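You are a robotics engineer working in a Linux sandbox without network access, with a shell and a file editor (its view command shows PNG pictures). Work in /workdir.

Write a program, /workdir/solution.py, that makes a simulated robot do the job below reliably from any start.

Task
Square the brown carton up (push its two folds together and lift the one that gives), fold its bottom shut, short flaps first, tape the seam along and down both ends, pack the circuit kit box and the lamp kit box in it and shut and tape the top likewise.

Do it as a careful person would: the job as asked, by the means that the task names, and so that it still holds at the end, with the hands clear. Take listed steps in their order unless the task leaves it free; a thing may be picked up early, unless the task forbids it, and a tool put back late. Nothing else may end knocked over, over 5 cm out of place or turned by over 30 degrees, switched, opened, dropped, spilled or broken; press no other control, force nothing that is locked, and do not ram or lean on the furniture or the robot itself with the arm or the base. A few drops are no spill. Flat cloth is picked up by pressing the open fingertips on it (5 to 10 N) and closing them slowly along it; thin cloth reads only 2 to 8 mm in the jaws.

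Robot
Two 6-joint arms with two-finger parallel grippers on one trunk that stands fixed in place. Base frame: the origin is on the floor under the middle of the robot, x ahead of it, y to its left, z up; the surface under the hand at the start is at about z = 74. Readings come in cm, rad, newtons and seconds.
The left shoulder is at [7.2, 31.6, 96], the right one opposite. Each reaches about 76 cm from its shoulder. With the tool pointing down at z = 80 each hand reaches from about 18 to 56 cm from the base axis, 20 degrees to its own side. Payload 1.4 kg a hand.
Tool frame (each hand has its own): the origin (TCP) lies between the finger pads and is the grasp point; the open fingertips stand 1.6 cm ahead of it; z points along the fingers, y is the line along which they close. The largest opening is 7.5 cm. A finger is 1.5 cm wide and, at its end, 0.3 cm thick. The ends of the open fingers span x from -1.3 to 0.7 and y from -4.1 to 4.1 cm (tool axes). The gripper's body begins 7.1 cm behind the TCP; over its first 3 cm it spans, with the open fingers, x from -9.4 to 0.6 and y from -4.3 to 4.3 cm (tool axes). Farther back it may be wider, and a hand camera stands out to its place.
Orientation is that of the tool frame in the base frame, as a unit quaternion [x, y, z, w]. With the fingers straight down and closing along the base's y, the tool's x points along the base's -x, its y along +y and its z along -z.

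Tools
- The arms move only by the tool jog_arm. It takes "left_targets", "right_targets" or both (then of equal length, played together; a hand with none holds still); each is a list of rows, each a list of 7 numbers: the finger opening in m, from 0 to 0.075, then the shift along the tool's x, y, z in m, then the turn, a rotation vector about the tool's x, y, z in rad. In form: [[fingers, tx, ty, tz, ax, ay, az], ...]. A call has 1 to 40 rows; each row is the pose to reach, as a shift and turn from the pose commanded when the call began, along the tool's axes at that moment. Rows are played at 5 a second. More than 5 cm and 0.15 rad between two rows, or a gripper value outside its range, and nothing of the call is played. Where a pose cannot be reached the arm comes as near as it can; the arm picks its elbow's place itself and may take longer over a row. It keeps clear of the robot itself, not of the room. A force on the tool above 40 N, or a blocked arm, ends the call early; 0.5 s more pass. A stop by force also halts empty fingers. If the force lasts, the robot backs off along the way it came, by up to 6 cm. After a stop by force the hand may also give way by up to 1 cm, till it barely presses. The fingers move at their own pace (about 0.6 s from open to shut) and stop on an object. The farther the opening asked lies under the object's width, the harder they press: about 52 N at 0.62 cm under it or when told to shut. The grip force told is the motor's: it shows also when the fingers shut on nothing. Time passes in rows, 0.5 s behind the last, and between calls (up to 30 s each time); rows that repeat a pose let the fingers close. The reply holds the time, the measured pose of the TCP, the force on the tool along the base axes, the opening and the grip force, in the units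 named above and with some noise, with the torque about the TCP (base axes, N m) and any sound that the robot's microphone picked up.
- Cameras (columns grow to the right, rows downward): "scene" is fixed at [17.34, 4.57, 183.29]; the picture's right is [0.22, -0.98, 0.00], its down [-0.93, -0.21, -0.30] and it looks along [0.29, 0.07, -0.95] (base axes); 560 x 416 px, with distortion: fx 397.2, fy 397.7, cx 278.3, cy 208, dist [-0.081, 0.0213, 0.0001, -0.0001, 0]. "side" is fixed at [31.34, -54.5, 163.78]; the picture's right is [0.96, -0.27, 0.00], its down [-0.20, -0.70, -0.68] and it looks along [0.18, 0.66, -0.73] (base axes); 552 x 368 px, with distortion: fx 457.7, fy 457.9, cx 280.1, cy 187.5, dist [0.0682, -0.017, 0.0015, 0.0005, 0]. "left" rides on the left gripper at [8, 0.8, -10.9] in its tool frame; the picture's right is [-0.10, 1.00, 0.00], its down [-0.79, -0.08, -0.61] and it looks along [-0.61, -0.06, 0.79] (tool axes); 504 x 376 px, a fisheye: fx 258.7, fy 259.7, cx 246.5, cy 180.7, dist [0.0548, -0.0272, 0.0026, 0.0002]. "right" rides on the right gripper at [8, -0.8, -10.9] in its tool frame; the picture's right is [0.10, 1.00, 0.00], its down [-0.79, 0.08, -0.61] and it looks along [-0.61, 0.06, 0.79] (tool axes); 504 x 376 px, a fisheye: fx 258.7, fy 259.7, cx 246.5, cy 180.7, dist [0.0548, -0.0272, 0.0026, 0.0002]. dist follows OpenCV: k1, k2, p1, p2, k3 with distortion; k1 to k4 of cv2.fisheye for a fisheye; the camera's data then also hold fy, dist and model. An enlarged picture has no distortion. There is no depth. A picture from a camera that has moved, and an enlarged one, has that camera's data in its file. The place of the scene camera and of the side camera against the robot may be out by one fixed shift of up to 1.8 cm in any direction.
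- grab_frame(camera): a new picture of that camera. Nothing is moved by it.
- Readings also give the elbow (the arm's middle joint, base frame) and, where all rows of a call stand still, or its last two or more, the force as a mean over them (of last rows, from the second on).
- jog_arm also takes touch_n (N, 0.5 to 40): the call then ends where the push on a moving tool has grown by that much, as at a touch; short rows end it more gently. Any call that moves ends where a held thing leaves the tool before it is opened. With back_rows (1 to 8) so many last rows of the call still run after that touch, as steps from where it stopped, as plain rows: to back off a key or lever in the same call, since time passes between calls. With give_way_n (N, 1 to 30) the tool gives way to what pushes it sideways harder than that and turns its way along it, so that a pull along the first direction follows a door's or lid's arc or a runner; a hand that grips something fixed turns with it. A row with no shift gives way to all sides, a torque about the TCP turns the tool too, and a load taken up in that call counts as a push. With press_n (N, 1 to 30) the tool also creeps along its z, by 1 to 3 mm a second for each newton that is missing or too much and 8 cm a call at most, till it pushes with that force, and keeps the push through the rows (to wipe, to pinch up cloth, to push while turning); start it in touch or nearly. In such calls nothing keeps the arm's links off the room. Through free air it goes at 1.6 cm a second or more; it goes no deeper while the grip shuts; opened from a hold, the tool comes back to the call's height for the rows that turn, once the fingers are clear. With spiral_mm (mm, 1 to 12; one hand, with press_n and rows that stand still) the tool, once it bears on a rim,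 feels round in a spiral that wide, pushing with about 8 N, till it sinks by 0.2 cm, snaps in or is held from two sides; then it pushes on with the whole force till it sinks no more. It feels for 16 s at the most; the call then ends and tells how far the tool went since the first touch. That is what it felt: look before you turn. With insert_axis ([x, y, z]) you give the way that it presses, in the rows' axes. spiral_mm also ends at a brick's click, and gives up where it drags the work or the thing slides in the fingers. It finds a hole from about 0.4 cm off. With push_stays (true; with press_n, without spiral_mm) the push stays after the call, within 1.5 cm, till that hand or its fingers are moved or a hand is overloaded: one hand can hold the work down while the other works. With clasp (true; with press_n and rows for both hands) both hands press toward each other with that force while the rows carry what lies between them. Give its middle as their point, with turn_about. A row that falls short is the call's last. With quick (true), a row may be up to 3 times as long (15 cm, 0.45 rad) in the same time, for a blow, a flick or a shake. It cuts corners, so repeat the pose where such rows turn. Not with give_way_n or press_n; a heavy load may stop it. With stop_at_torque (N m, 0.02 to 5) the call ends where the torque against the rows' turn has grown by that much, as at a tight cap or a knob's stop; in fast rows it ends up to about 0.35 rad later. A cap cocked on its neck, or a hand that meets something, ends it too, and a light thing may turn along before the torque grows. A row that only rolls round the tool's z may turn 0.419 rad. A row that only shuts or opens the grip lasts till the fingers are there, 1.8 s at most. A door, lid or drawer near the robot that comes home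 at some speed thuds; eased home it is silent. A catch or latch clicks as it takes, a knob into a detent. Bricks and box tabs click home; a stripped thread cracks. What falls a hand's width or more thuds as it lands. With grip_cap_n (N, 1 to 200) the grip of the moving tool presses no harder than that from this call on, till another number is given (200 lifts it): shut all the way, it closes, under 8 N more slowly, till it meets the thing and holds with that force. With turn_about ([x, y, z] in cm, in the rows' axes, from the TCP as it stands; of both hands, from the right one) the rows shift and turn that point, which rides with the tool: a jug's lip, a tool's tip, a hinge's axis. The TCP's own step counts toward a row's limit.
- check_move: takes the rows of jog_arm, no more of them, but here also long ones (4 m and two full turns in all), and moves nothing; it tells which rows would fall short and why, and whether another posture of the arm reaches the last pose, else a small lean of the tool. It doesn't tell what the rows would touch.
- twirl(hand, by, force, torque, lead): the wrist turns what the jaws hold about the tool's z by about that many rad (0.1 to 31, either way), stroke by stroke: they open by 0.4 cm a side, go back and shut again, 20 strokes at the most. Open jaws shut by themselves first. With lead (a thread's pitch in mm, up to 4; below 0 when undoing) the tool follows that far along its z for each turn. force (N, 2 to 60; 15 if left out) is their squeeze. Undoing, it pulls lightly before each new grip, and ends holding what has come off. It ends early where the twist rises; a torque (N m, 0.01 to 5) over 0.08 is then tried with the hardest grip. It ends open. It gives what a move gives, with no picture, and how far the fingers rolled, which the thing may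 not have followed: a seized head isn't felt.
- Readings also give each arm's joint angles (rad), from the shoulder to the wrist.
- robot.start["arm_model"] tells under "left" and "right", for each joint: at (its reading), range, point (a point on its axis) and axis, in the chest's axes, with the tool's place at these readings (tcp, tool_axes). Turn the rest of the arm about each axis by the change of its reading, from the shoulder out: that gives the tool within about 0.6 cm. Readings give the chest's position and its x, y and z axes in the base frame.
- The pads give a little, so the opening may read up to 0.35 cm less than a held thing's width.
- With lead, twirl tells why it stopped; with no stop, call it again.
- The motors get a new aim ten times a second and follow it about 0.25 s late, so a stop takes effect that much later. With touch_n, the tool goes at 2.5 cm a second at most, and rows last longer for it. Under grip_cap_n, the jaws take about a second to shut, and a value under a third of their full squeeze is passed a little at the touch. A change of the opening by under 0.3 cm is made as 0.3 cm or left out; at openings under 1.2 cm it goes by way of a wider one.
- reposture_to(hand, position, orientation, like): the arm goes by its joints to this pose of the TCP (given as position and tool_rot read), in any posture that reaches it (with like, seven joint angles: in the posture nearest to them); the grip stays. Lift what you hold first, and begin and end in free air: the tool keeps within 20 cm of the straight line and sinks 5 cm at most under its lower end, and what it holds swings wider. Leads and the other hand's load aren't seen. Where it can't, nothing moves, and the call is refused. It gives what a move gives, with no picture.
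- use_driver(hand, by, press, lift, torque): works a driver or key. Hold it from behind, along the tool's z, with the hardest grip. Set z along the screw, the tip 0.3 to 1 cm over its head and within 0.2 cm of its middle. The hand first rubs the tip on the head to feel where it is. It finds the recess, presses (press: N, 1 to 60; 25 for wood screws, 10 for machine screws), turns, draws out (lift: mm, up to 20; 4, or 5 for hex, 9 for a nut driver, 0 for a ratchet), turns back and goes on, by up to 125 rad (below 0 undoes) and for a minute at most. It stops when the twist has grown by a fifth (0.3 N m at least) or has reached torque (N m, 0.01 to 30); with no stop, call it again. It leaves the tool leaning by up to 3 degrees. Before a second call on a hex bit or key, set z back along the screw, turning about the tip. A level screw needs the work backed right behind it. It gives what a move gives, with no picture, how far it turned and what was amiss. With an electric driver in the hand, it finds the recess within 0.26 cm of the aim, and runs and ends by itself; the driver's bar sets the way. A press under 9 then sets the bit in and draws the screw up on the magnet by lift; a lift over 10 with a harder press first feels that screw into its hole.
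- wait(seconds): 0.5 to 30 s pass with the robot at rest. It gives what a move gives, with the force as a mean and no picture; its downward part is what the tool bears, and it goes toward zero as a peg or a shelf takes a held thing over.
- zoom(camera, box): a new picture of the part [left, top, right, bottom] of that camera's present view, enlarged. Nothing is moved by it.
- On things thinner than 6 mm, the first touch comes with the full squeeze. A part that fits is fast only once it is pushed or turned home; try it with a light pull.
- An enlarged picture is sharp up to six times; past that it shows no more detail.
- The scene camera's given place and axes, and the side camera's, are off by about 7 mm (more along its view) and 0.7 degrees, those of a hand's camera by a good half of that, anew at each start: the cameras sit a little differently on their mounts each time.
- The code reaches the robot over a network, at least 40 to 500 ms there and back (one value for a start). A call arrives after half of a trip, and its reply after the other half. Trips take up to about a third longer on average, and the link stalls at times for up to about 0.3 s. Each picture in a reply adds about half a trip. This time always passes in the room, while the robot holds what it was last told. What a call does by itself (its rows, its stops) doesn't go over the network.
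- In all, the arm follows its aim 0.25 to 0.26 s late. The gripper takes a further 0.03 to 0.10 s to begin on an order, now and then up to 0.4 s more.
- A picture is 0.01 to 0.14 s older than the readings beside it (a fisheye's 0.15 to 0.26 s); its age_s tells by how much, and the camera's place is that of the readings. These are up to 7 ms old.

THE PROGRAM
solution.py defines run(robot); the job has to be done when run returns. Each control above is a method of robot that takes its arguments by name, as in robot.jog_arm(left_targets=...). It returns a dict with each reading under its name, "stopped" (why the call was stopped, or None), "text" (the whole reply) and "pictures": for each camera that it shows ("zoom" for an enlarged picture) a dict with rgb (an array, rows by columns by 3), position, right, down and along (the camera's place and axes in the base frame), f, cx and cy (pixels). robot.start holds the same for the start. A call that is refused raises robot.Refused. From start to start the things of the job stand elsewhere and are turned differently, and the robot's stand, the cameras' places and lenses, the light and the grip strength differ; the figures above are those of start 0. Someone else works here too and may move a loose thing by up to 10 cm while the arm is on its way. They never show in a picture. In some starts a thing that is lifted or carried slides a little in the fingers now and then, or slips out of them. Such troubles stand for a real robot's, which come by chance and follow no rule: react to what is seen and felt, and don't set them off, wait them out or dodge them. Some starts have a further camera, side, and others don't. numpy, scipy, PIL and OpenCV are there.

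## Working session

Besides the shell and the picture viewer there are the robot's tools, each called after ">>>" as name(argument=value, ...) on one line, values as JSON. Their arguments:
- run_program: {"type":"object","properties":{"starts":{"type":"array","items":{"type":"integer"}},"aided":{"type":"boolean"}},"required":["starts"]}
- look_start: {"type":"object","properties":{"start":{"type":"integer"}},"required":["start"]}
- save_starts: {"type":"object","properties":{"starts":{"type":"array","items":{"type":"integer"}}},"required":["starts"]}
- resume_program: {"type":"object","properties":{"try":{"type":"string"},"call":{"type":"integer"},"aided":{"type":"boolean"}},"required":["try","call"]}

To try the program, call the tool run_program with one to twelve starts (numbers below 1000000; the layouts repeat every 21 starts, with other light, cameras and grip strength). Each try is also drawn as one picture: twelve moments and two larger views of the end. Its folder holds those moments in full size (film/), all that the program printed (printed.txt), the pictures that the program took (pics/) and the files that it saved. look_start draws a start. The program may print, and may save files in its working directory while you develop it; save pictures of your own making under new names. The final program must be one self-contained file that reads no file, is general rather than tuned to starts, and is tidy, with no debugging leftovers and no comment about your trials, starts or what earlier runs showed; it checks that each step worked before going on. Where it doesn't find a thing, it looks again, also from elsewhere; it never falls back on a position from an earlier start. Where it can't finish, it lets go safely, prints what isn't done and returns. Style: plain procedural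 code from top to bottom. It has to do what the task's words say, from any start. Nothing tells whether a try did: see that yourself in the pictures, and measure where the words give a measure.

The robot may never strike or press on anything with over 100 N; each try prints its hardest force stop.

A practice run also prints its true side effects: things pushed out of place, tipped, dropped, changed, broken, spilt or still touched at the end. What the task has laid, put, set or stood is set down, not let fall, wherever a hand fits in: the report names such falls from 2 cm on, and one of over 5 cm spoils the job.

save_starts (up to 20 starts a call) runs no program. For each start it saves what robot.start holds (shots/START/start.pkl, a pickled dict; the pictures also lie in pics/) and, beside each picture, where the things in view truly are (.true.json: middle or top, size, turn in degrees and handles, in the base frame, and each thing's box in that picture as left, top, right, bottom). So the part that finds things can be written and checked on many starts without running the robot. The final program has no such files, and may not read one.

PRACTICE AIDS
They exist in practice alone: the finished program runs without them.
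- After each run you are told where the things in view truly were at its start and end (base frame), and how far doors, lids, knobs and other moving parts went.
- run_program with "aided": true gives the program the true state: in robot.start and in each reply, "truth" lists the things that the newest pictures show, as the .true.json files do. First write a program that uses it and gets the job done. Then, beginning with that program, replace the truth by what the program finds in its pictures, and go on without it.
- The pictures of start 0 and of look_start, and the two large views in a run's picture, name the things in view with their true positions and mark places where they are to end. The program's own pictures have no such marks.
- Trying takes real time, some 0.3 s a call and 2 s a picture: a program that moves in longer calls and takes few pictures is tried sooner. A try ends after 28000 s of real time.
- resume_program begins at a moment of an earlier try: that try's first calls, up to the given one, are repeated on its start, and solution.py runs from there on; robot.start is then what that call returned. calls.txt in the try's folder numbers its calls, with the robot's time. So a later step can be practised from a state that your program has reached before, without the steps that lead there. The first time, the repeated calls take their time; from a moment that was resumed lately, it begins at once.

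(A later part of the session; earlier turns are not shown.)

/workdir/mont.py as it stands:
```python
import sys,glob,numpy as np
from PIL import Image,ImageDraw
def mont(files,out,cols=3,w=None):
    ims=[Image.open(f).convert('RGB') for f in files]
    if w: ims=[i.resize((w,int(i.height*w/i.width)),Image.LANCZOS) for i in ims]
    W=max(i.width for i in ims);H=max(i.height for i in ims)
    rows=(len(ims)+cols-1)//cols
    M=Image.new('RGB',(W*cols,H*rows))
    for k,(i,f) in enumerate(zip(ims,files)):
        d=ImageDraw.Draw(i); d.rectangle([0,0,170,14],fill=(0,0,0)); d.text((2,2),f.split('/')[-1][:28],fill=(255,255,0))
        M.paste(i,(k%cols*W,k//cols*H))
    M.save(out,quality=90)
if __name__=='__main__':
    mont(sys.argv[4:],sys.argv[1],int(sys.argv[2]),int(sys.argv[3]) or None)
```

```bash
cd /workdir; ls; cat e28.py
```

```text
ba1.py
ba2.py
ba3.py
ba4.py
ba5.py
dry.py
e26.py
e27.py
e28.py
last.sh
lay.py
mk.sh
mont.py
old
pics
rect.py
runs
s1.py
sheet.py
shots
solution.py
src
start0
top.py
v
def run(robot):
    begin(robot); W=work(91.8,189); S['mem']['W']=W
    up=lambda T,h: (frame(UP*h)@T[0],)+T[1:]
    move(left=[on_wall(W,'left',6,0),on_wall(W,'left',2.5,-1.5)],right=[up(astride(W,0),5),astride(W,0)]); move(left=on_wall(W,'left',0,-1.5),right=astride(W,15),step=1,hold=1); show('start'); parts()
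    move(right=[astride(W,a) for a in (30,45,60,75)]+[astride(W,90,f=12)],step=.8,hold=1); show('A down'); parts(); trims('right')
    move(left=[on_wall(W,'left',3,-1.5),on_flap(W,'left',-25,6,3),on_flap(W,'left',-12,6,3)],hold=1); show('start'); parts()
    for way,side in (((0,15,30),4),((45,60),2),((75,90),0)):
        move(left=[push(W,'left',a,6-a/150) for a in way],right=astride(W,90,f=12,side=side),step=.8,hold=1); show('push'); parts(); trims('left'); trims('right')
    if min(ang('front bottom flap'),ang('back bottom flap'))<75 and 'seen' in S and S['last']['text']: return
    move(left=[on_flap(W,'left',a) for a in (70,50,30)]+[across(W,9,7.5),across(W,6,7.5)],right=[astride(W,a,f=0) for a in (70,50,30)]+[on_wall(W,'right',5,8),on_wall(W,'right',10,8)],hold=1); show('over'); parts()
    W=work(91.8,189); S['mem']['W']=W; settle('left')
    move(left=[across(W,3.8,7.5),across(W,2.2,5.6,f=8),across(W,.5,4.8,f=14)],step=.8,hold=2); show('landed','l'); parts(); trims('left')
    settle('left',rounds=1); show('held','l'); parts(); trims('left'); snap('scene',W[:3,3],18)
    if min(ang('front bottom flap'),ang('back bottom flap'))<75 and S['last']['text']: return
    take_gun()
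    W=work(92.3,189); S['mem']['W']=W
    move(right=[gun_way(T@inv(Q)) for T in swing('right',ARM['right']['aim'],gun_at(W,-15,4,40,8)@Q)]+[gun_way(gun_at(W,-15,0,34)),gun_way(gun_at(W,-14.5,-2,25))],hold=2); show('ready'); trims('right')
    snap('scene',at(W,[-10,0,6]),22); print(gun_true(W)); parts(); snap('side',at(W,[-12,0,0]),12); snap('right')
```

```bash
cd /workdir; cat src/kin.py src/motion.py src/dev.py src/steps.py; cat mk.sh last.sh
```

```text
import re

import cv2
import numpy as np
from scipy.spatial.transform import Rotation

# All lengths are in cm. Poses are 4 x 4 matrices in the base frame.
HANDS = ("left", "right")
UP = np.array([0.0, 0.0, 1.0])
TABLE = 74.0
BASE = {"left": np.array([6.0, 30.0, 96.0]), "right": np.array([6.0, -30.0, 96.0])}
WRIST = np.array([-4.4, 0.0, -16.63])
TOOL0 = np.array([[0.0, 0, 1], [0, 1, 0], [-1, 0, 0]])
LOW = np.array([-2.58, -1.536, 0.035, -1.536, -1.536, -2.059])
HIGH = np.array([2.58, 2.059, 3.054, 1.536, 1.536, 2.059])
STIFF = np.array([300.0, 500.0, 300.0, 40.0, 15.0, 15.0])
FLEX = np.radians([0.0, 0.04, 0.035, 0.3, 0.2, 2.5])


# ---------------------------------------------------------------- geometry

def unit(v):
    return np.asarray(v, float) / np.linalg.norm(v)


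def cross(a, b):
    return np.array([a[1] * b[2] - a[2] * b[1], a[2] * b[0] - a[0] * b[2], a[0] * b[1] - a[1] * b[0]])


def spin(axis, rad):
    c, s = np.cos(rad), np.sin(rad)
    return np.array([[[1, 0, 0], [0, c, -s], [0, s, c]], [[c, 0, s], [0, 1, 0], [-s, 0, c]], [[c, -s, 0], [s, c, 0], [0, 0, 1]]]["xyz".index(axis)])


def rot(axis, deg):
    return spin(axis, np.radians(deg))


def frame(p, R=np.eye(3)):
    T = np.eye(4)
    T[:3, :3], T[:3, 3] = R, p
    return T


def twist(v):
    """The pose of a shift and a rotation vector."""
    return frame(v[:3], cv2.Rodrigues(np.array(v[3:6], float))[0])


def turn_of(R):
    return Rotation.from_matrix(R[:3, :3]).as_rotvec()


def at(T, p):
    return np.asarray(p, float) @ T[:3, :3].T + T[:3, 3]


def inv(T):
    return frame(-T[:3, 3] @ T[:3, :3], T[:3, :3].T)


def blend(A, B, s):
    R = A[:3, :3] @ cv2.Rodrigues(s * turn_of(inv(A) @ B))[0]
    return frame(A[:3, 3] + s * (B[:3, 3] - A[:3, 3]), R)


def apart(A, B):
    cosine = (np.trace(A[:3, :3].T @ B[:3, :3]) - 1) / 2
    return np.linalg.norm(A[:3, 3] - B[:3, 3]), np.arccos(np.clip(cosine, -1, 1))


def tool(heading, down, roll=0.0):
    """Fingers along a compass heading and pitched down; at roll 0 the jaws are level and the camera is underneath."""
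    return rot("z", heading) @ rot("y", down) @ rot("x", roll) @ TOOL0


def tip(point, R, spot=(-0.3, 0.0, 1.6)):
    """The tool pose that puts a spot of the tool (the fingertips if none is named) at a point."""
    return frame(np.asarray(point, float) - R @ spot, R)


# ---------------------------------------------------------------- arm model

def chain(hand, q):
    """Points on the six joint axes, the axes and the tool pose, for joint angles q."""
    R1 = spin("z", q[0])
    R2 = R1 @ spin("y", q[1])
    R3 = R2 @ spin("y", q[2] - np.pi / 2)
    R4 = R3 @ spin("y", q[3])
    R5 = R4 @ spin("z", q[4])
    R = R5 @ spin("x", q[5]) @ TOOL0
    shoulder = BASE[hand] + 2 * R1[:, 0]
    elbow = shoulder + 26.4 * R2[:, 2]
    cuff = elbow + R3 @ [24.5, 0, 6]
    wrist = cuff + 7.4 * R4[:, 0]
    points = np.array([BASE[hand], shoulder, elbow, cuff, wrist, wrist])
    axes = np.array([UP, R1[:, 1], R1[:, 1], R1[:, 1], R4[:, 2], R5[:, 0]])
    return points, axes, frame(wrist - R @ WRIST, R)


def joints(hand, T):
    """Joint angles for a tool pose, and the reach to spare."""
    w = at(T, WRIST) - BASE[hand]
    a1 = np.arctan2(w[1], w[0])
    M = spin("z", -a1) @ T[:3, :3] @ TOOL0.T
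    a5 = np.arcsin(np.clip(M[1, 0], -1, 1))
    pitch = np.arctan2(-M[2, 0], M[0, 0])
    a6 = np.arctan2(-M[1, 2], M[1, 1])
    r = np.hypot(w[0], w[1]) - 2.0 - 7.4 * np.cos(pitch)
    h = w[2] + 7.4 * np.sin(pitch)
    d = np.hypot(r, h)
    upper, fore = 26.4, np.hypot(24.5, 6.0)
    bend = np.arccos(np.clip((d * d - upper * upper - fore * fore) / (2 * upper * fore), -1, 1))
    a2 = np.arctan2(r, h) - np.arctan2(fore * np.sin(bend), upper + fore * np.cos(bend))
    a3 = bend + np.arctan2(6.0, 24.5)
    a4 = (pitch - (a2 + a3 - np.pi / 2) + np.pi) % (2 * np.pi) - np.pi
    return np.array([a1, a2, a3, a4, a5, a6]), upper + fore - d


def torques(points, axes, force, point):
    """Joint torques (N m) of a force (N) at a point."""
    return np.einsum("ij,ij->i", axes, np.cross(point - points, force)) / 100


def droop(hand, q):
    """How far the arm's own weight bends each joint behind its reading."""
    P, A, T = chain(hand, q)
    masses = [((P[1] + P[2]) / 2, 1.2), ((P[2] + P[3]) / 2, 1.0), ((P[3] + P[4]) / 2, 0.45), (P[4] + 3 * A[5], 0.4), (at(T, [-4, 0, -9]), 0.7)]
    return FLEX * sum(torques(P, A, -9.8 * kg * UP, p) * (np.arange(6) <= link + 1) for link, (p, kg) in enumerate(masses))


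ARM = {hand: {"zero": np.zeros(6), "stand": np.eye(4), "mount": np.eye(4)} for hand in HANDS}


def true_pose(hand, q):
    """Where the tool is when the joints read q."""
    return ARM[hand]["stand"] @ chain(hand, q + ARM[hand]["zero"] + droop(hand, q))[2]


def reading_for(hand, T):
    """What the joints read when the tool is at T, and the reach to spare."""
    q, spare = joints(hand, inv(ARM[hand]["stand"]) @ T)
    q = q - ARM[hand]["zero"]
    return q - droop(hand, q), spare


def margin(hand, T):
    """Room to the nearest joint limit in degrees; a centimetre of spare reach counts as 5."""
    q, spare = joints(hand, inv(ARM[hand]["stand"]) @ T)
    q = q - ARM[hand]["zero"]
    return min(np.degrees(min((q - LOW).min(), (HIGH - q).min())), 5 * spare)


def swing(hand, A, B, n=8):
    """Poses from A to B with the joints turning evenly."""
    a, b = reading_for(hand, A)[0], reading_for(hand, B)[0]
    return [true_pose(hand, a + s * (b - a)) for s in np.linspace(0, 1, n + 1)[1:-1]] + [B]


def balls(hand, T, gap):
    """The hand, its camera and the forearm as rows of x, y, z and radius."""
    finger = [(-0.3, 1.0, 0.6), (-0.6, -0.5, 0.8), (-0.3, -2.5, 0.9), (-2.2, -2.5, 0.9), (-0.5, -5, 1.1), (-3, -5, 1.1),
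              (-5, -5.5, 1.1), (-8.3, -7.3, 1.1), (-4.4, -7.3, 1.1), (-0.5, -7.3, 1.1)]
    side = 0.8 if hand == "left" else -0.8
    B = [[x, s * (gap / 2 + r - 0.4), z, r] for s in (-1, 1) for x, z, r in finger]
    B += [[x, y, -8.8, 1.5] for x in (-8, -4.4, -0.8) for y in (-2.9, 0, 2.9)]
    B += [[-4.4, 0, z, 3.2] for z in (-12, -16, -19.5)]
    B = np.array(B + [[2, side, -11.3, 0.7], [5, side, -11.3, 0.7], [8.6, side, -11.4, 1.7]])
    B[:, :3] = at(T, B[:, :3])
    P, A, _ = chain(hand, joints(hand, T)[0])
    arm = [[*(P[4] + 6 * A[4]), 3.5], [*P[3], 4.0]] + [[*(P[3] + s * (P[2] - P[3])), 3.8] for s in (0.25, 0.5, 0.75, 1)]
    return np.vstack([B, arm])


def gap_to(B, box, half):
    """Distance from each ball to a box with that pose and those half sizes."""
    q = np.abs(at(inv(box), B[:, :3])) - half
    return np.linalg.norm(np.maximum(q, 0), axis=1) + np.minimum(q.max(1), 0) - B[:, 3]


def hand_gap(left, right, left_gap=0.0, right_gap=0.0):
    A, B = balls("left", left, left_gap), balls("right", right, right_gap)
    return (np.linalg.norm(A[:, None, :3] - B[None, :, :3], axis=2) - A[:, None, 3] - B[None, :, 3]).min()


BEAM = (frame([3, 0, 85]), np.array([13.5, 44, 4.5]))


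def clear(hand, T, gap, boxes=()):
    """Room between an arm and the table, the robot's own beam and the given boxes."""
    B = balls(hand, T, gap)
    return min([(B[:, 2] - B[:, 3] - TABLE).min()] + [gap_to(B, *box).min() for box in [BEAM, *boxes]])


# ---------------------------------------------------------------- moving

STATE = {}


def note(reply):
    """Keep the readings of a reply."""
    for hand, arm in ARM.items():
        if hand + "_position" in reply:
            arm["read"] = frame(reply[hand + "_position"], Rotation.from_quat(reply[hand + "_tool_rot"]).as_matrix())
            arm["q"] = joints(hand, arm["read"])[0]
            arm["pose"] = true_pose(hand, arm["q"])
            arm["force"] = np.array(reply[hand + "_force"])
            arm["gap"] = reply[hand + "_finger_gap"]
    return reply


def call(name, **arguments):
    return note(getattr(STATE["robot"], name)(**arguments))


def adopt(hand):
    """Take the measured pose as the commanded one."""
    arm = ARM[hand]
    arm.update(sent=arm["read"], aim=arm["pose"], trim=np.zeros(6))


def resync(hand, T=None):
    """Give the controller an absolute pose, so that what it was told last is known again."""
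    arm = ARM[hand]
    T = arm["pose"] if T is None else T
    sent = chain(hand, reading_for(hand, T)[0])[2]
    call("reposture_to", hand=hand, position=sent[:3, 3].tolist(), orientation=Rotation.from_matrix(sent[:3, :3]).as_quat().tolist())
    arm.update(sent=sent, aim=T, trim=np.zeros(6))


def lead(hand, T, force, spot=(0.0, 0.0, 1.6)):
    """How far each soft joint has to be told beyond its place for a spot of the tool to exert a force."""
    P, A, _ = chain(hand, joints(hand, T)[0])
    return torques(P, A, np.asarray(force, float), at(T, spot)) / STIFF


def move(left=None, right=None, step=3.0, turn=0.12, hold=0, **options):
    """Move one hand or both through waypoints; tell why the move was stopped, if it was.

    A waypoint is a pose, (pose, opening) or (pose, opening, trim); trim is a lead for each joint and stays as it is if
    it is None. The hands reach their n-th waypoints together.
    """
    ways = {hand: way if isinstance(way, list) else [way] for hand, way in zip(HANDS, (left, right)) if way is not None}
    count = max(map(len, ways.values()))
    knots = {}
    for hand, way in ways.items():
        arm = ARM[hand]
        knots[hand] = [(arm["aim"], arm["grip"], arm["trim"])]
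        for point in way + way[-1:] * (count - len(way)):
            point = point if isinstance(point, tuple) else (point,)
            pose, grip, trim = point + (None, np.zeros(6))[len(point) - 1:]
            knots[hand].append((pose, knots[hand][-1][1] if grip is None else grip, knots[hand][-1][2] if trim is None else trim))
    path = {hand: [] for hand in ways}
    for i in range(count):
        parts = 1
        for hand, k in knots.items():
            far, angle = apart(k[i][0], k[i + 1][0])
            more = np.abs(k[i][2] - k[i + 1][2]) @ [50, 50, 40, 25, 18, 5]
            parts = max(parts, int(np.ceil((far + more / 2) / step)), int(np.ceil((angle + more / 25) / turn)))
        for hand, k in knots.items():
            for s in np.arange(1, parts + 1) / parts:
                pose = blend(k[i][0], k[i + 1][0], s)
                grip, trim = (k[i][j] + s * (k[i + 1][j] - k[i][j]) for j in (1, 2))
                path[hand].append({"aim": pose, "grip": grip, "trim": trim, "sent": chain(hand, reading_for(hand, pose)[0] + trim)[2]})
    for rows in path.values():
        rows += rows[-1:] * hold
    return play(path, options)


def play(path, options):
    """Send the rows of a path, in as many calls as it takes."""
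    done, total = 0, len(next(iter(path.values())))
    while done < total:
        targets, first = {}, {hand: {key: ARM[hand][key] for key in rows[0]} for hand, rows in path.items()}
        for hand, rows in path.items():
            steps = [(row["grip"], inv(ARM[hand]["sent"]) @ row["sent"]) for row in rows[done:done + 40]]
            targets[hand + "_targets"] = [[float(np.clip(grip, 0, 7.5)) / 100, *(D[:3, 3] / 100).tolist(), *turn_of(D).tolist()] for grip, D in steps]
        stopped = call("jog_arm", **targets, **options)["stopped"]
        if not stopped:
            done = min(done + 40, total)
            for hand, rows in path.items():
                ARM[hand].update(rows[done - 1])
            continue
        found = re.search(r"row (\d+)", stopped)
        reached = min(done + (int(found.group(1)) if found else 1), total)
        for hand, rows in path.items():
            arm = ARM[hand]
            line = [first[hand]] + rows[done:reached]
            passed = [blend(a["sent"], b["sent"], s) for a, b in zip(line, line[1:]) for s in np.linspace(0, 1, 6)]
            sent = min(passed, key=lambda T: np.dot(apart(T, arm["read"]), [1, 10]))
            if "measured one" in stopped and (len(path) == 1 or hand + " hand" in stopped):
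                sent = arm["read"]
            arm.update(sent=sent, aim=true_pose(hand, joints(hand, sent)[0]), trim=np.zeros(6), grip=rows[reached - 1]["grip"])
        if "held thing left" not in stopped:
            return stopped
        done = reached
    return None


def miss(hand):
    """How far the tool is from its aim."""
    return ARM[hand]["pose"][:3, 3] - ARM[hand]["aim"][:3, 3]


def settle(*hands, rounds=3, within=0.12, gain=1.0, most=0.2):
    """Lead the joints on until the tools are at their aims."""
    for _ in range(rounds):
        ways = {}
        for hand in hands:
            arm = ARM[hand]
            if np.dot(apart(arm["pose"], arm["aim"]), [1, 5]) > within:
                trim = arm["trim"] + gain * (reading_for(hand, arm["aim"])[0] - arm["q"])
                ways[hand] = (arm["aim"], None, np.clip(trim, -most, most))
        if not ways or move(**ways, step=1.0, hold=1):
            break


def shifted(hand, by):
    return frame(by) @ ARM[hand]["aim"]

import time, pickle, builtins
np.set_printoptions(precision=2, suppress=True, linewidth=150)
LOG = open("log.txt", "a")
def print(*a): builtins.print(*a, file=LOG, flush=True)
S = STATE; CAM = {}
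def f1(v, n=1): return ",".join(f"{x:.{n}f}" for x in v)
def cal2():
    for h, off, tilt, sh in (("left", (-1.56,-0.23,-1.01,-4.36,1.24,-2.18), (-.12,.51), (-.1,.41,.15)), ("right", (-1.19,0.43,-0.27,-2.32,0.63,3.18), (.04,-.51), (.1,-.41,-.15))):
        ARM[h]["zero"] = np.radians(off)
        ARM[h]["stand"] = frame([0,0,.2], rot("z", 1.1)) @ frame(BASE[h] + sh, rot("x", tilt[0]) @ rot("y", tilt[1])) @ frame(-BASE[h])
def seen(r):
    if "truth" in r: S.setdefault("truth", {}).update({t["name"]: t for t in r["truth"]}); S["seen"] = {t["name"] for t in r["truth"]}
    S["last"] = r
def begin(robot):
    S.update(robot=robot, n=0, mem={}); cal2(); note(robot.start); seen(robot.start)
    for h in HANDS: adopt(h); ARM[h]["grip"] = 7.5
    if RESUME:
        import base64
        st = pickle.loads(base64.b64decode(RESUME)); CAM.update(st.pop("cams", {}))
        if "cmd" in st:
            for h in HANDS: ARM[h].update(sent=st["cmd"][h], aim=true_pose(h, joints(h, st["cmd"][h])[0]), grip=st["grip"][h])
        else:
            for h in HANDS: ARM[h].update(st["arm"][h])
        S.update({k: v for k, v in st.items() if k not in ("cmd", "grip", "arm")})
def record():
    with open("states.pkl", "ab") as f:
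        pickle.dump({**{k: v for k, v in S.items() if k not in ("robot", "last")}, "arm": ARM, "cams": {c: {**p, "rgb": np.zeros(p["rgb"].shape[:2] + (0,))} for c, p in CAM.items()}}, f)
_call, _play, _note = call, play, note
def call(name, **kw):
    record(); S["n"] += 1
    r = _call(name, **kw); seen(r)
    for h in HANDS:
        if h + "_ft_torque" in r: ARM[h]["torque"] = np.array(r[h + "_ft_torque"])
    if r.get("stopped") and "as was asked" not in r["stopped"]: print(f"[{S['n']}] STOP", r["stopped"][:150])
    return r
def play(path, options):
    for h, rows in path.items():
        m = min(margin(h, r["aim"]) for r in rows); c = min(clear(h, r["aim"], r["grip"]) for r in rows)
        if m < 8 or c < -1.2: print(f"!! [{S['n']}] {h} margin {m:.1f} clear {c:.1f}", np.degrees(reading_for(h, min((r["aim"] for r in rows), key=lambda T: margin(h, T)))[0]).round())
    n = len(next(iter(path.values())))
    g = min(hand_gap(a["sent"], b["sent"], a["grip"], b["grip"]) for a, b in zip(*(path.get(h, [ARM[h]] * n) for h in HANDS)))
    if g < 3.8: print(f"!! [{S['n']}] hands {g:.1f}")
    return _play(path, options)
def show(tag="", hands=HANDS):
    out = f"[{S['n']}] {tag} "
    for h in hands:
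        h = {"l": "left", "r": "right"}.get(h, h); a = ARM[h]
        out += f"{h[0].upper()} {f1(a['pose'][:3,3])} e{f1(miss(h))}/{np.degrees(apart(a['pose'],a['aim'])[1]):.0f} F{f1(a['force'],0)} g{a['gap']:.1f} "
    print(out)
def parts():
    T = S.get("truth", {})
    g = lambda n: f"{T['brown carton ' + n]['now']:.0f}" if 'brown carton ' + n in S.get("seen", T) else "-"
    c = T.get("brown carton")
    print("    ", f"c {f1(cframe()[0])} y{c['yaw']:.0f} t{c['tilt']}" if c else "", "wall", g("right wall"), g("left wall"),
          *(e + "(lrfb) " + " ".join(g(f"{s} {e} flap") for s in ("left", "right", "front", "back")) for e in ("bottom", "top")))
def proj(p, P):
    d = np.asarray(P, float) - p["position"]
    return np.array([p["cx"] + p["f"] * (d @ p["right"]) / (d @ p["along"]), p["cy"] + p["f"] * (d @ p["down"]) / (d @ p["along"])])
def snap(cam, P=None, rad=22):
    if P is None: return call("grab_frame", camera=cam)["pictures"][cam]
    if cam not in CAM or cam in HANDS: CAM[cam] = S["robot"].start["pictures"][cam] if cam in S["robot"].start.get("pictures",{}) and cam not in HANDS else snap(cam)
    p = CAM[cam]; c = proj(p, P); w = p["f"] * rad / np.linalg.norm(np.asarray(P) - p["position"])
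    H, W = p["rgb"].shape[:2]
    box = [int(max(0, c[0] - w)), int(max(0, c[1] - w * .75)), int(min(W, c[0] + w)), int(min(H, c[1] + w * .75))]
    return call("zoom", camera=cam, box=box)["pictures"]["zoom"]
def aimed(z, x):
    z = unit(z); x = unit(np.asarray(x, float) - np.dot(x, z) * z); return np.column_stack([x, np.cross(z, x), z])
def cam_pose(hand, eye, target, roll=0.0):
    s = 1 if hand == "left" else -1
    C = frame([8, 0.8 * s, -10.9], aimed([-0.61, -0.06 * s, 0.79], [-0.1 * s, 1, 0]))
    z = unit(np.asarray(target, float) - eye)
    return frame(eye, aimed(z, np.cross(UP, z)) @ rot("z", roll)) @ inv(C)
def thing(n):
    t=S['truth'][n]; return frame(t['centre'],rot("z",t['yaw'])),np.array(t['size'])/2
def cframe():
    a,b=S['truth']['brown carton'],S['truth']['brown carton back wall']
    return (np.array(a['centre'])+b['centre'])/2,a['yaw']
def work(z,yaw0):
    c,y=cframe(); y+=180*round((yaw0-y)/180)
    return frame([c[0],c[1],z],rot("z",y))
def ang(n): return S['truth']['brown carton '+n]['now']
def report(tag,h,Ts,gap=0,obst=()):
    print(tag,h[0],'margin',round(min(margin(h,T) for T in Ts)),'clear',round(min(clear(h,T,gap,obst) for T in Ts),1))
SIDE = {"left": -1, "right": 1}
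def gun_at(W,s,h,lean,side=0):
    l=np.radians(lean)
    return W@frame([s,side,h],aimed([0,1,0],[-np.sin(l),0,-np.cos(l)]))
def gun_grasp(p,flip=0,along=-19.5): return frame([along,3.6,0],tool(0,p,180*flip))
def on_flap(W,hand,a,r=5.1,s=1.5):
    a=np.radians(a); k=SIDE[hand]
    return tip(at(W,[s,k*(7.6-r*np.sin(a)+.6*np.cos(a)),.2+r*np.cos(a)+.6*np.sin(a)]),tool(60,45) if k>0 else tool(-60,35))
def on_wall(W,hand,out,h=-2.5,s=3):
    return tip(at(W,[s,SIDE[hand]*(7.6+out),h]),tool(58,22,60) if hand=='right' else tool(-75,10,-90))
def across(W,h,g,s=7,f=0):
    T=W@tip([s,0,h],tool(165,40),(.6,0,1.6)); return T,g,lead('left',T,[0,0,-f])
Q=gun_grasp(55)
def gun_way(G,push=(0,0,0)):
    T=G@Q; return T,None,lead('right',T,UP*4.4,at(inv(Q),[-11.5,4.5,0]))+lead('right',T,push,at(inv(Q),[0,0,0]))
def take_gun():
    g=S['truth']['red tape gun']; G=frame(g['centre'],rot("z",g['yaw']))@frame([14.15,-5.2,0]); S['mem']['gun']=G
    P=G@Q
    move(right=[(frame(UP*12)@P,5),frame(UP*4)@P]); move(right=P,step=1,hold=2); settle('right')
    move(right=(P,0,None),hold=4); show('grip','r')
    move(right=gun_way(frame(UP*10)@G),step=1.5,hold=2); show('lifted','r'); trims('right'); print(ARM['right']['torque'])
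def trims(h):
    a=ARM[h]; P,A,T=chain(h,a['q']); tau=np.array([x@(a['torque']+np.cross(T[:3,3]-p,a['force'])/100) for p,x in zip(P,A)])
    print('      dq',f1(np.degrees(a['q']-joints(h,a['sent'])[0])),'trim',f1(np.degrees(a['trim'])),'tau',f1(tau,2))
def gun_true(W):
    g=S['truth']['red tape gun']; c,h=(at(inv(W),p) for p in (g['centre'],g['handles'][0]))
    d=h-c; l=np.degrees(np.arctan2(d[0],d[2]))-9.8; G=gun_at(np.eye(4),0,0,l)
    r=c-at(G,[-14.15,5.2,0]); r[1]=c[1]-d[1]*14.15/9.3
    m=inv(W)@ARM['right']['pose']@inv(Q)
    return f'roller true {f1(r)} l{l:.0f} read {f1(m[:3,3])} l{np.degrees(np.arctan2(-m[0,0],-m[2,0])):.0f}'
def push(W,hand,a,r,s=3):
    T=on_flap(W,hand,a,r,s); n=W[:3,:3]@[0,-SIDE[hand]*np.cos(np.radians(a)),-np.sin(np.radians(a))]
    return T,0,lead(hand,T,n*(a>0)*(25+a/6)/r)
def astride(W,a,r=5.3,s=3,f=None,side=0,g=5.9):
    t=np.radians(a); spot=(.6,g/2+.2,1.6)
    T=W@tip([s,7.6-r*np.sin(t)+.3*np.cos(t),.2+r*np.cos(t)+.3*np.sin(t)],rot("x",-18)@tool(180,55),spot)
    n=np.array([0,-np.cos(t),-np.sin(t)])*(max(0,a-25)/1.5/r if f is None else f)+[0,-side,0]
    return T,g,lead('right',T,W[:3,:3]@n,spot)
#!/bin/bash
python3 - "$@" <<'P'
import sys,pickle,base64,os
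a=sys.argv[1:]; res=None
if len(a)>1:
    with open(a[1]+'/states.pkl','rb') as f:
        while True:
            try: st=pickle.load(f)
            except EOFError: break
            if st['n']==int(a[2]): res=base64.b64encode(pickle.dumps(st)).decode()
    assert res
src=''.join(open('src/'+f).read() for f in open('src/ORDER').read().split())+open(a[0]).read()
src+=f'\nRESUME={res!r}\n_run=run\ndef run(robot):\n    try: _run(robot)\n    finally: record()\n'
compile(src,'solution.py','exec'); open('solution.py','w').write(src)
P
st=${2##*start}; [ -z "$NODRY" ] && timeout 300 python3 dry.py ${st:-${ST:-2}} 2>&1 | tail -${DN:-25}
#!/bin/bash
d=$(ls -d runs/* | tail -1); echo $d; cat $d/log.txt $d/printed.txt 2>/dev/null; tail -1 $d/calls.txt
python3 mont.py v/a.jpg ${1:-3} ${2:-480} $(ls $d/pics/*.png | tail -${3:-6})
```

>>> resume_program(try="runs/038_start2", call=114, aided=true)

```text
start 2: the program ran to its end; ended at 241 s after 7 calls; force stops 0; side effects: carton is still touched; carton back is still touched; carton back bottom is still touched; carton front bottom is still touched; picture: runs/042_start2/film.png
truly, at the start (base frame, cm): brown carton middle [48.0, 4.7, 74.2], turned -104.0 degrees; circuit kit box middle [49.1, 32.3, 77.2], turned 18.0 degrees; brown carton inside top [43.6, 5.8, 81.8], turned -104.0 degrees; lamp kit box middle [45.8, 46.6, 77.2], turned -130.0 degrees; red tape gun middle [54.0, -29.7, 76.9], turned 16.0 degrees; brown carton right bottom flap middle [35.2, -11.1, 74.4], turned to -0.0 degrees (shut 90.0, open 0.0); brown carton right wall middle [43.4, -13.2, 74.4], turned to 2.0 degrees (shut 90.0, open 0.0); brown carton back bottom flap middle [35.7, -7.6, 75.1], turned to 0.0 degrees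 (shut 90.0, open 0.0); brown carton back wall middle [44.3, -9.8, 75.1], turned to 178.0 degrees (shut 90.0, open 0.0); brown carton back top flap middle [52.9, -12.0, 75.1], turned to 0.0 degrees (shut 90.0, open 0.0); scrap tray middle [56.5, -63.0, 75.5], turned -90.0 degrees
truly, at the end (base frame, cm): brown carton middle [42.0, -4.9, 86.6], turned -167.0 degrees; circuit kit box middle [49.1, 32.3, 77.2], turned 18.0 degrees; brown carton inside top [43.7, -12.5, 90.9], turned -167.0 degrees; lamp kit box middle [45.8, 46.6, 77.2], turned -130.0 degrees; brown carton right bottom flap middle [36.3, -14.4, 91.1], turned to 90.0 degrees (shut 90.0, open 0.0); brown carton back bottom flap middle [44.0, -16.4, 91.4], turned to 90.3 degrees (shut 90.0, open 0.0); brown carton front bottom flap middle [42.1, -5.6, 95.4], turned to 7.2 degrees (shut 90.0, open 0.0); brown carton back wall middle [44.8, -20.0, 86.2], turned to 92.6 degrees (shut 90.0, open 0.0); brown carton right wall middle [32.5, -15.0, 86.4], turned to 87.4 degrees (shut 90.0, open 0.0); brown carton left bottom flap middle [50.6, -10.8, 91.1], turned to 90.0 degrees (shut 90.0, open 0.0); brown carton front top flap middle [41.8, -4.2, 77.7], turned to -8.9 degrees (shut 90.0, open 0.0); brown carton back top flap middle [44.5, -18.7, 77.6], turned to 18.9 degrees (shut 90.0, open 0.0); brown carton right top flap middle [32.4, -14.8, 77.9], turned to -1.0 degrees (shut 90.0, open 0.0); brown carton left wall middle [54.3, -10.0, 86.4], turned to 87.4 degrees (shut 90.0, open 0.0); brown carton left top flap middle [54.2, -9.8, 77.9], turned to 0.9 degrees (shut 90.0, open 0.0); red tape gun middle [54.0, -30.1, 76.9], turned 17.0 degrees
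truly, parts that move: brown carton right bottom flap turns from 90 (shut) to 0 (open) degrees: -0 at the start, -0 to 90 on the way, 90 at the end; brown carton right wall turns from 90 (shut) to 0 (open) degrees: 2 at the start, 2 to 88.1 on the way, 87.4 at the end; brown carton back bottom flap turns from 90 (shut) to 0 (open) degrees: 0 at the start, 0 to 90.3 on the way, 90.3 at the end; brown carton back wall turns from 90 (shut) to 0 (open) degrees: 178 at the start, 91.9 to 178 on the way, 92.6 at the end; brown carton back top flap turns from 90 (shut) to 0 (open) degrees: 0 at the start, 0 to 18.9 on the way, 18.9 at the end; brown carton front bottom flap turns from 90 (shut) to 0 (open) degrees: -1.4 at the start, -1.4 to 17.7 on the way, 7.2 at the end; brown carton left bottom flap turns from 90 (shut) to 0 (open) degrees: 80.3 at the start, 80.3 to 90 on the way, 90 at the end; brown carton left wall turns from 90 (shut) to 0 (open) degrees: 88.1 at the start, 87.4 to 88.1 on the way, 87.4 at the end
```

```bash
cd /workdir; ./last.sh 2 600 4
```

```text
runs/042_start2
[116] start L 36.9,-1.2,90.8 e-0.3,0.2,0.3/1 F-1,2,2 g0.0 R 39.9,-20.3,97.3 e-0.0,0.1,-0.5/1 F5,-0,2 g5.8 
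     c 41.9,-10.0,86.6 y-172 t90 wall 88 88 bottom(lrfb) 80 87 -1 27 top(lrfb) 0 0 1 0
[117] A down L 37.0,-1.2,90.8 e-0.1,0.2,0.3/1 F-1,3,2 g0.0 R 39.7,-16.5,92.3 e0.4,-0.3,-0.6/2 F1,-1,7 g6.0 
     c 42.4,-9.5,86.6 y-168 t90 wall 87 87 bottom(lrfb) 90 90 -1 90 top(lrfb) 0 0 0 1
      dq 0.0,0.3,-0.1,-4.0,1.7,0.4 trim 0.0,0.5,0.8,2.1,-2.7,-1.5 tau -0.25,-2.37,-2.71,-0.95,0.27,0.11
[118] start L 36.9,0.5,98.8 e0.0,0.3,0.3/2 F-3,3,-1 g0.0 R 39.7,-16.5,92.3 e0.4,-0.3,-0.6/2 F2,0,6 g6.0 
     c 42.4,-9.5,86.6 y-168 t90 wall 87 87 bottom(lrfb) 90 90 -1 90 top(lrfb) 0 0 0 1
[119] push L 37.1,-3.1,97.7 e-0.3,0.8,-0.3/2 F-5,10,-0 g0.0 R 39.6,-16.3,92.3 e0.4,-0.1,-0.6/2 F-0,-5,8 g6.0 
     c 42.4,-9.6,86.6 y-168 t90 wall 87 87 bottom(lrfb) 90 90 18 90 top(lrfb) 0 0 -0 1
      dq 1.1,-0.8,0.5,2.0,0.2,0.5 trim -0.2,0.1,0.0,-0.3,-1.3,-0.3 tau 1.36,0.01,2.71,1.91,0.35,0.08
      dq 0.2,0.4,-0.1,-3.8,-1.3,0.1 trim 0.3,0.5,0.8,1.9,-0.2,-0.9 tau -1.58,-2.93,-2.59,-0.74,-0.25,-0.02
[120] push L 36.8,-4.0,94.3 e-0.9,2.1,-1.7/6 F-2,11,3 g0.0 R 40.1,-17.3,92.3 e0.8,-1.0,-0.6/4 F-0,-7,11 g6.0 
     c 42.8,-11.2,86.5 y-167 t91 wall 87 87 bottom(lrfb) 90 90 16 90 top(lrfb) 0 0 -2 11
      dq 1.0,-1.1,0.9,4.6,1.0,0.8 trim -0.2,0.3,0.3,0.7,-0.7,-0.2 tau 2.41,-1.09,1.52,1.47,0.67,0.14
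      dq -0.1,0.3,-0.4,-3.6,-2.5,-0.1 trim 0.1,0.5,0.8,2.0,-1.5,-1.2 tau -2.14,-3.61,-3.13,-0.76,-0.49,0.04
[121] push L 37.1,-4.8,92.1 e-0.7,2.1,-1.2/5 F-5,13,15 g0.0 R 40.6,-18.5,92.2 e1.3,-2.2,-0.7/8 F0,-8,13 g6.0 
     c 43.4,-12.4,86.4 y-167 t91 wall 87 87 bottom(lrfb) 90 90 7 90 top(lrfb) 1 -1 -9 19
      dq 0.9,-1.6,0.2,3.7,0.0,0.4 trim -0.0,0.4,0.6,1.9,0.5,-0.0 tau 2.20,-6.00,-1.72,0.30,0.34,0.18
      dq -0.3,0.2,-0.4,-3.9,-4.7,-0.8 trim 0.0,0.5,0.8,2.1,-2.7,-1.5 tau -2.70,-4.18,-3.83,-1.03,-0.88,-0.10
121 240.8 s jog_arm
ls: cannot access 'runs/042_start2/pics/*.png': No such file or directory
Traceback (most recent call last):
  File "/workdir/mont.py", line 14, in <module>
    mont(sys.argv[4:],sys.argv[1],int(sys.argv[2]),int(sys.argv[3]) or None)
    ~~~~^^^^^^^^^^^^^^^^^^^^^^^^^^^^^^^^^^^^^^^^^^^^^^^^^^^^^^^^^^^^^^^^^^^^
  File "/workdir/mont.py", line 6, in mont
    W=max(i.width for i in ims);H=max(i.height for i in ims)
ValueError: max() iterable argument is empty
```

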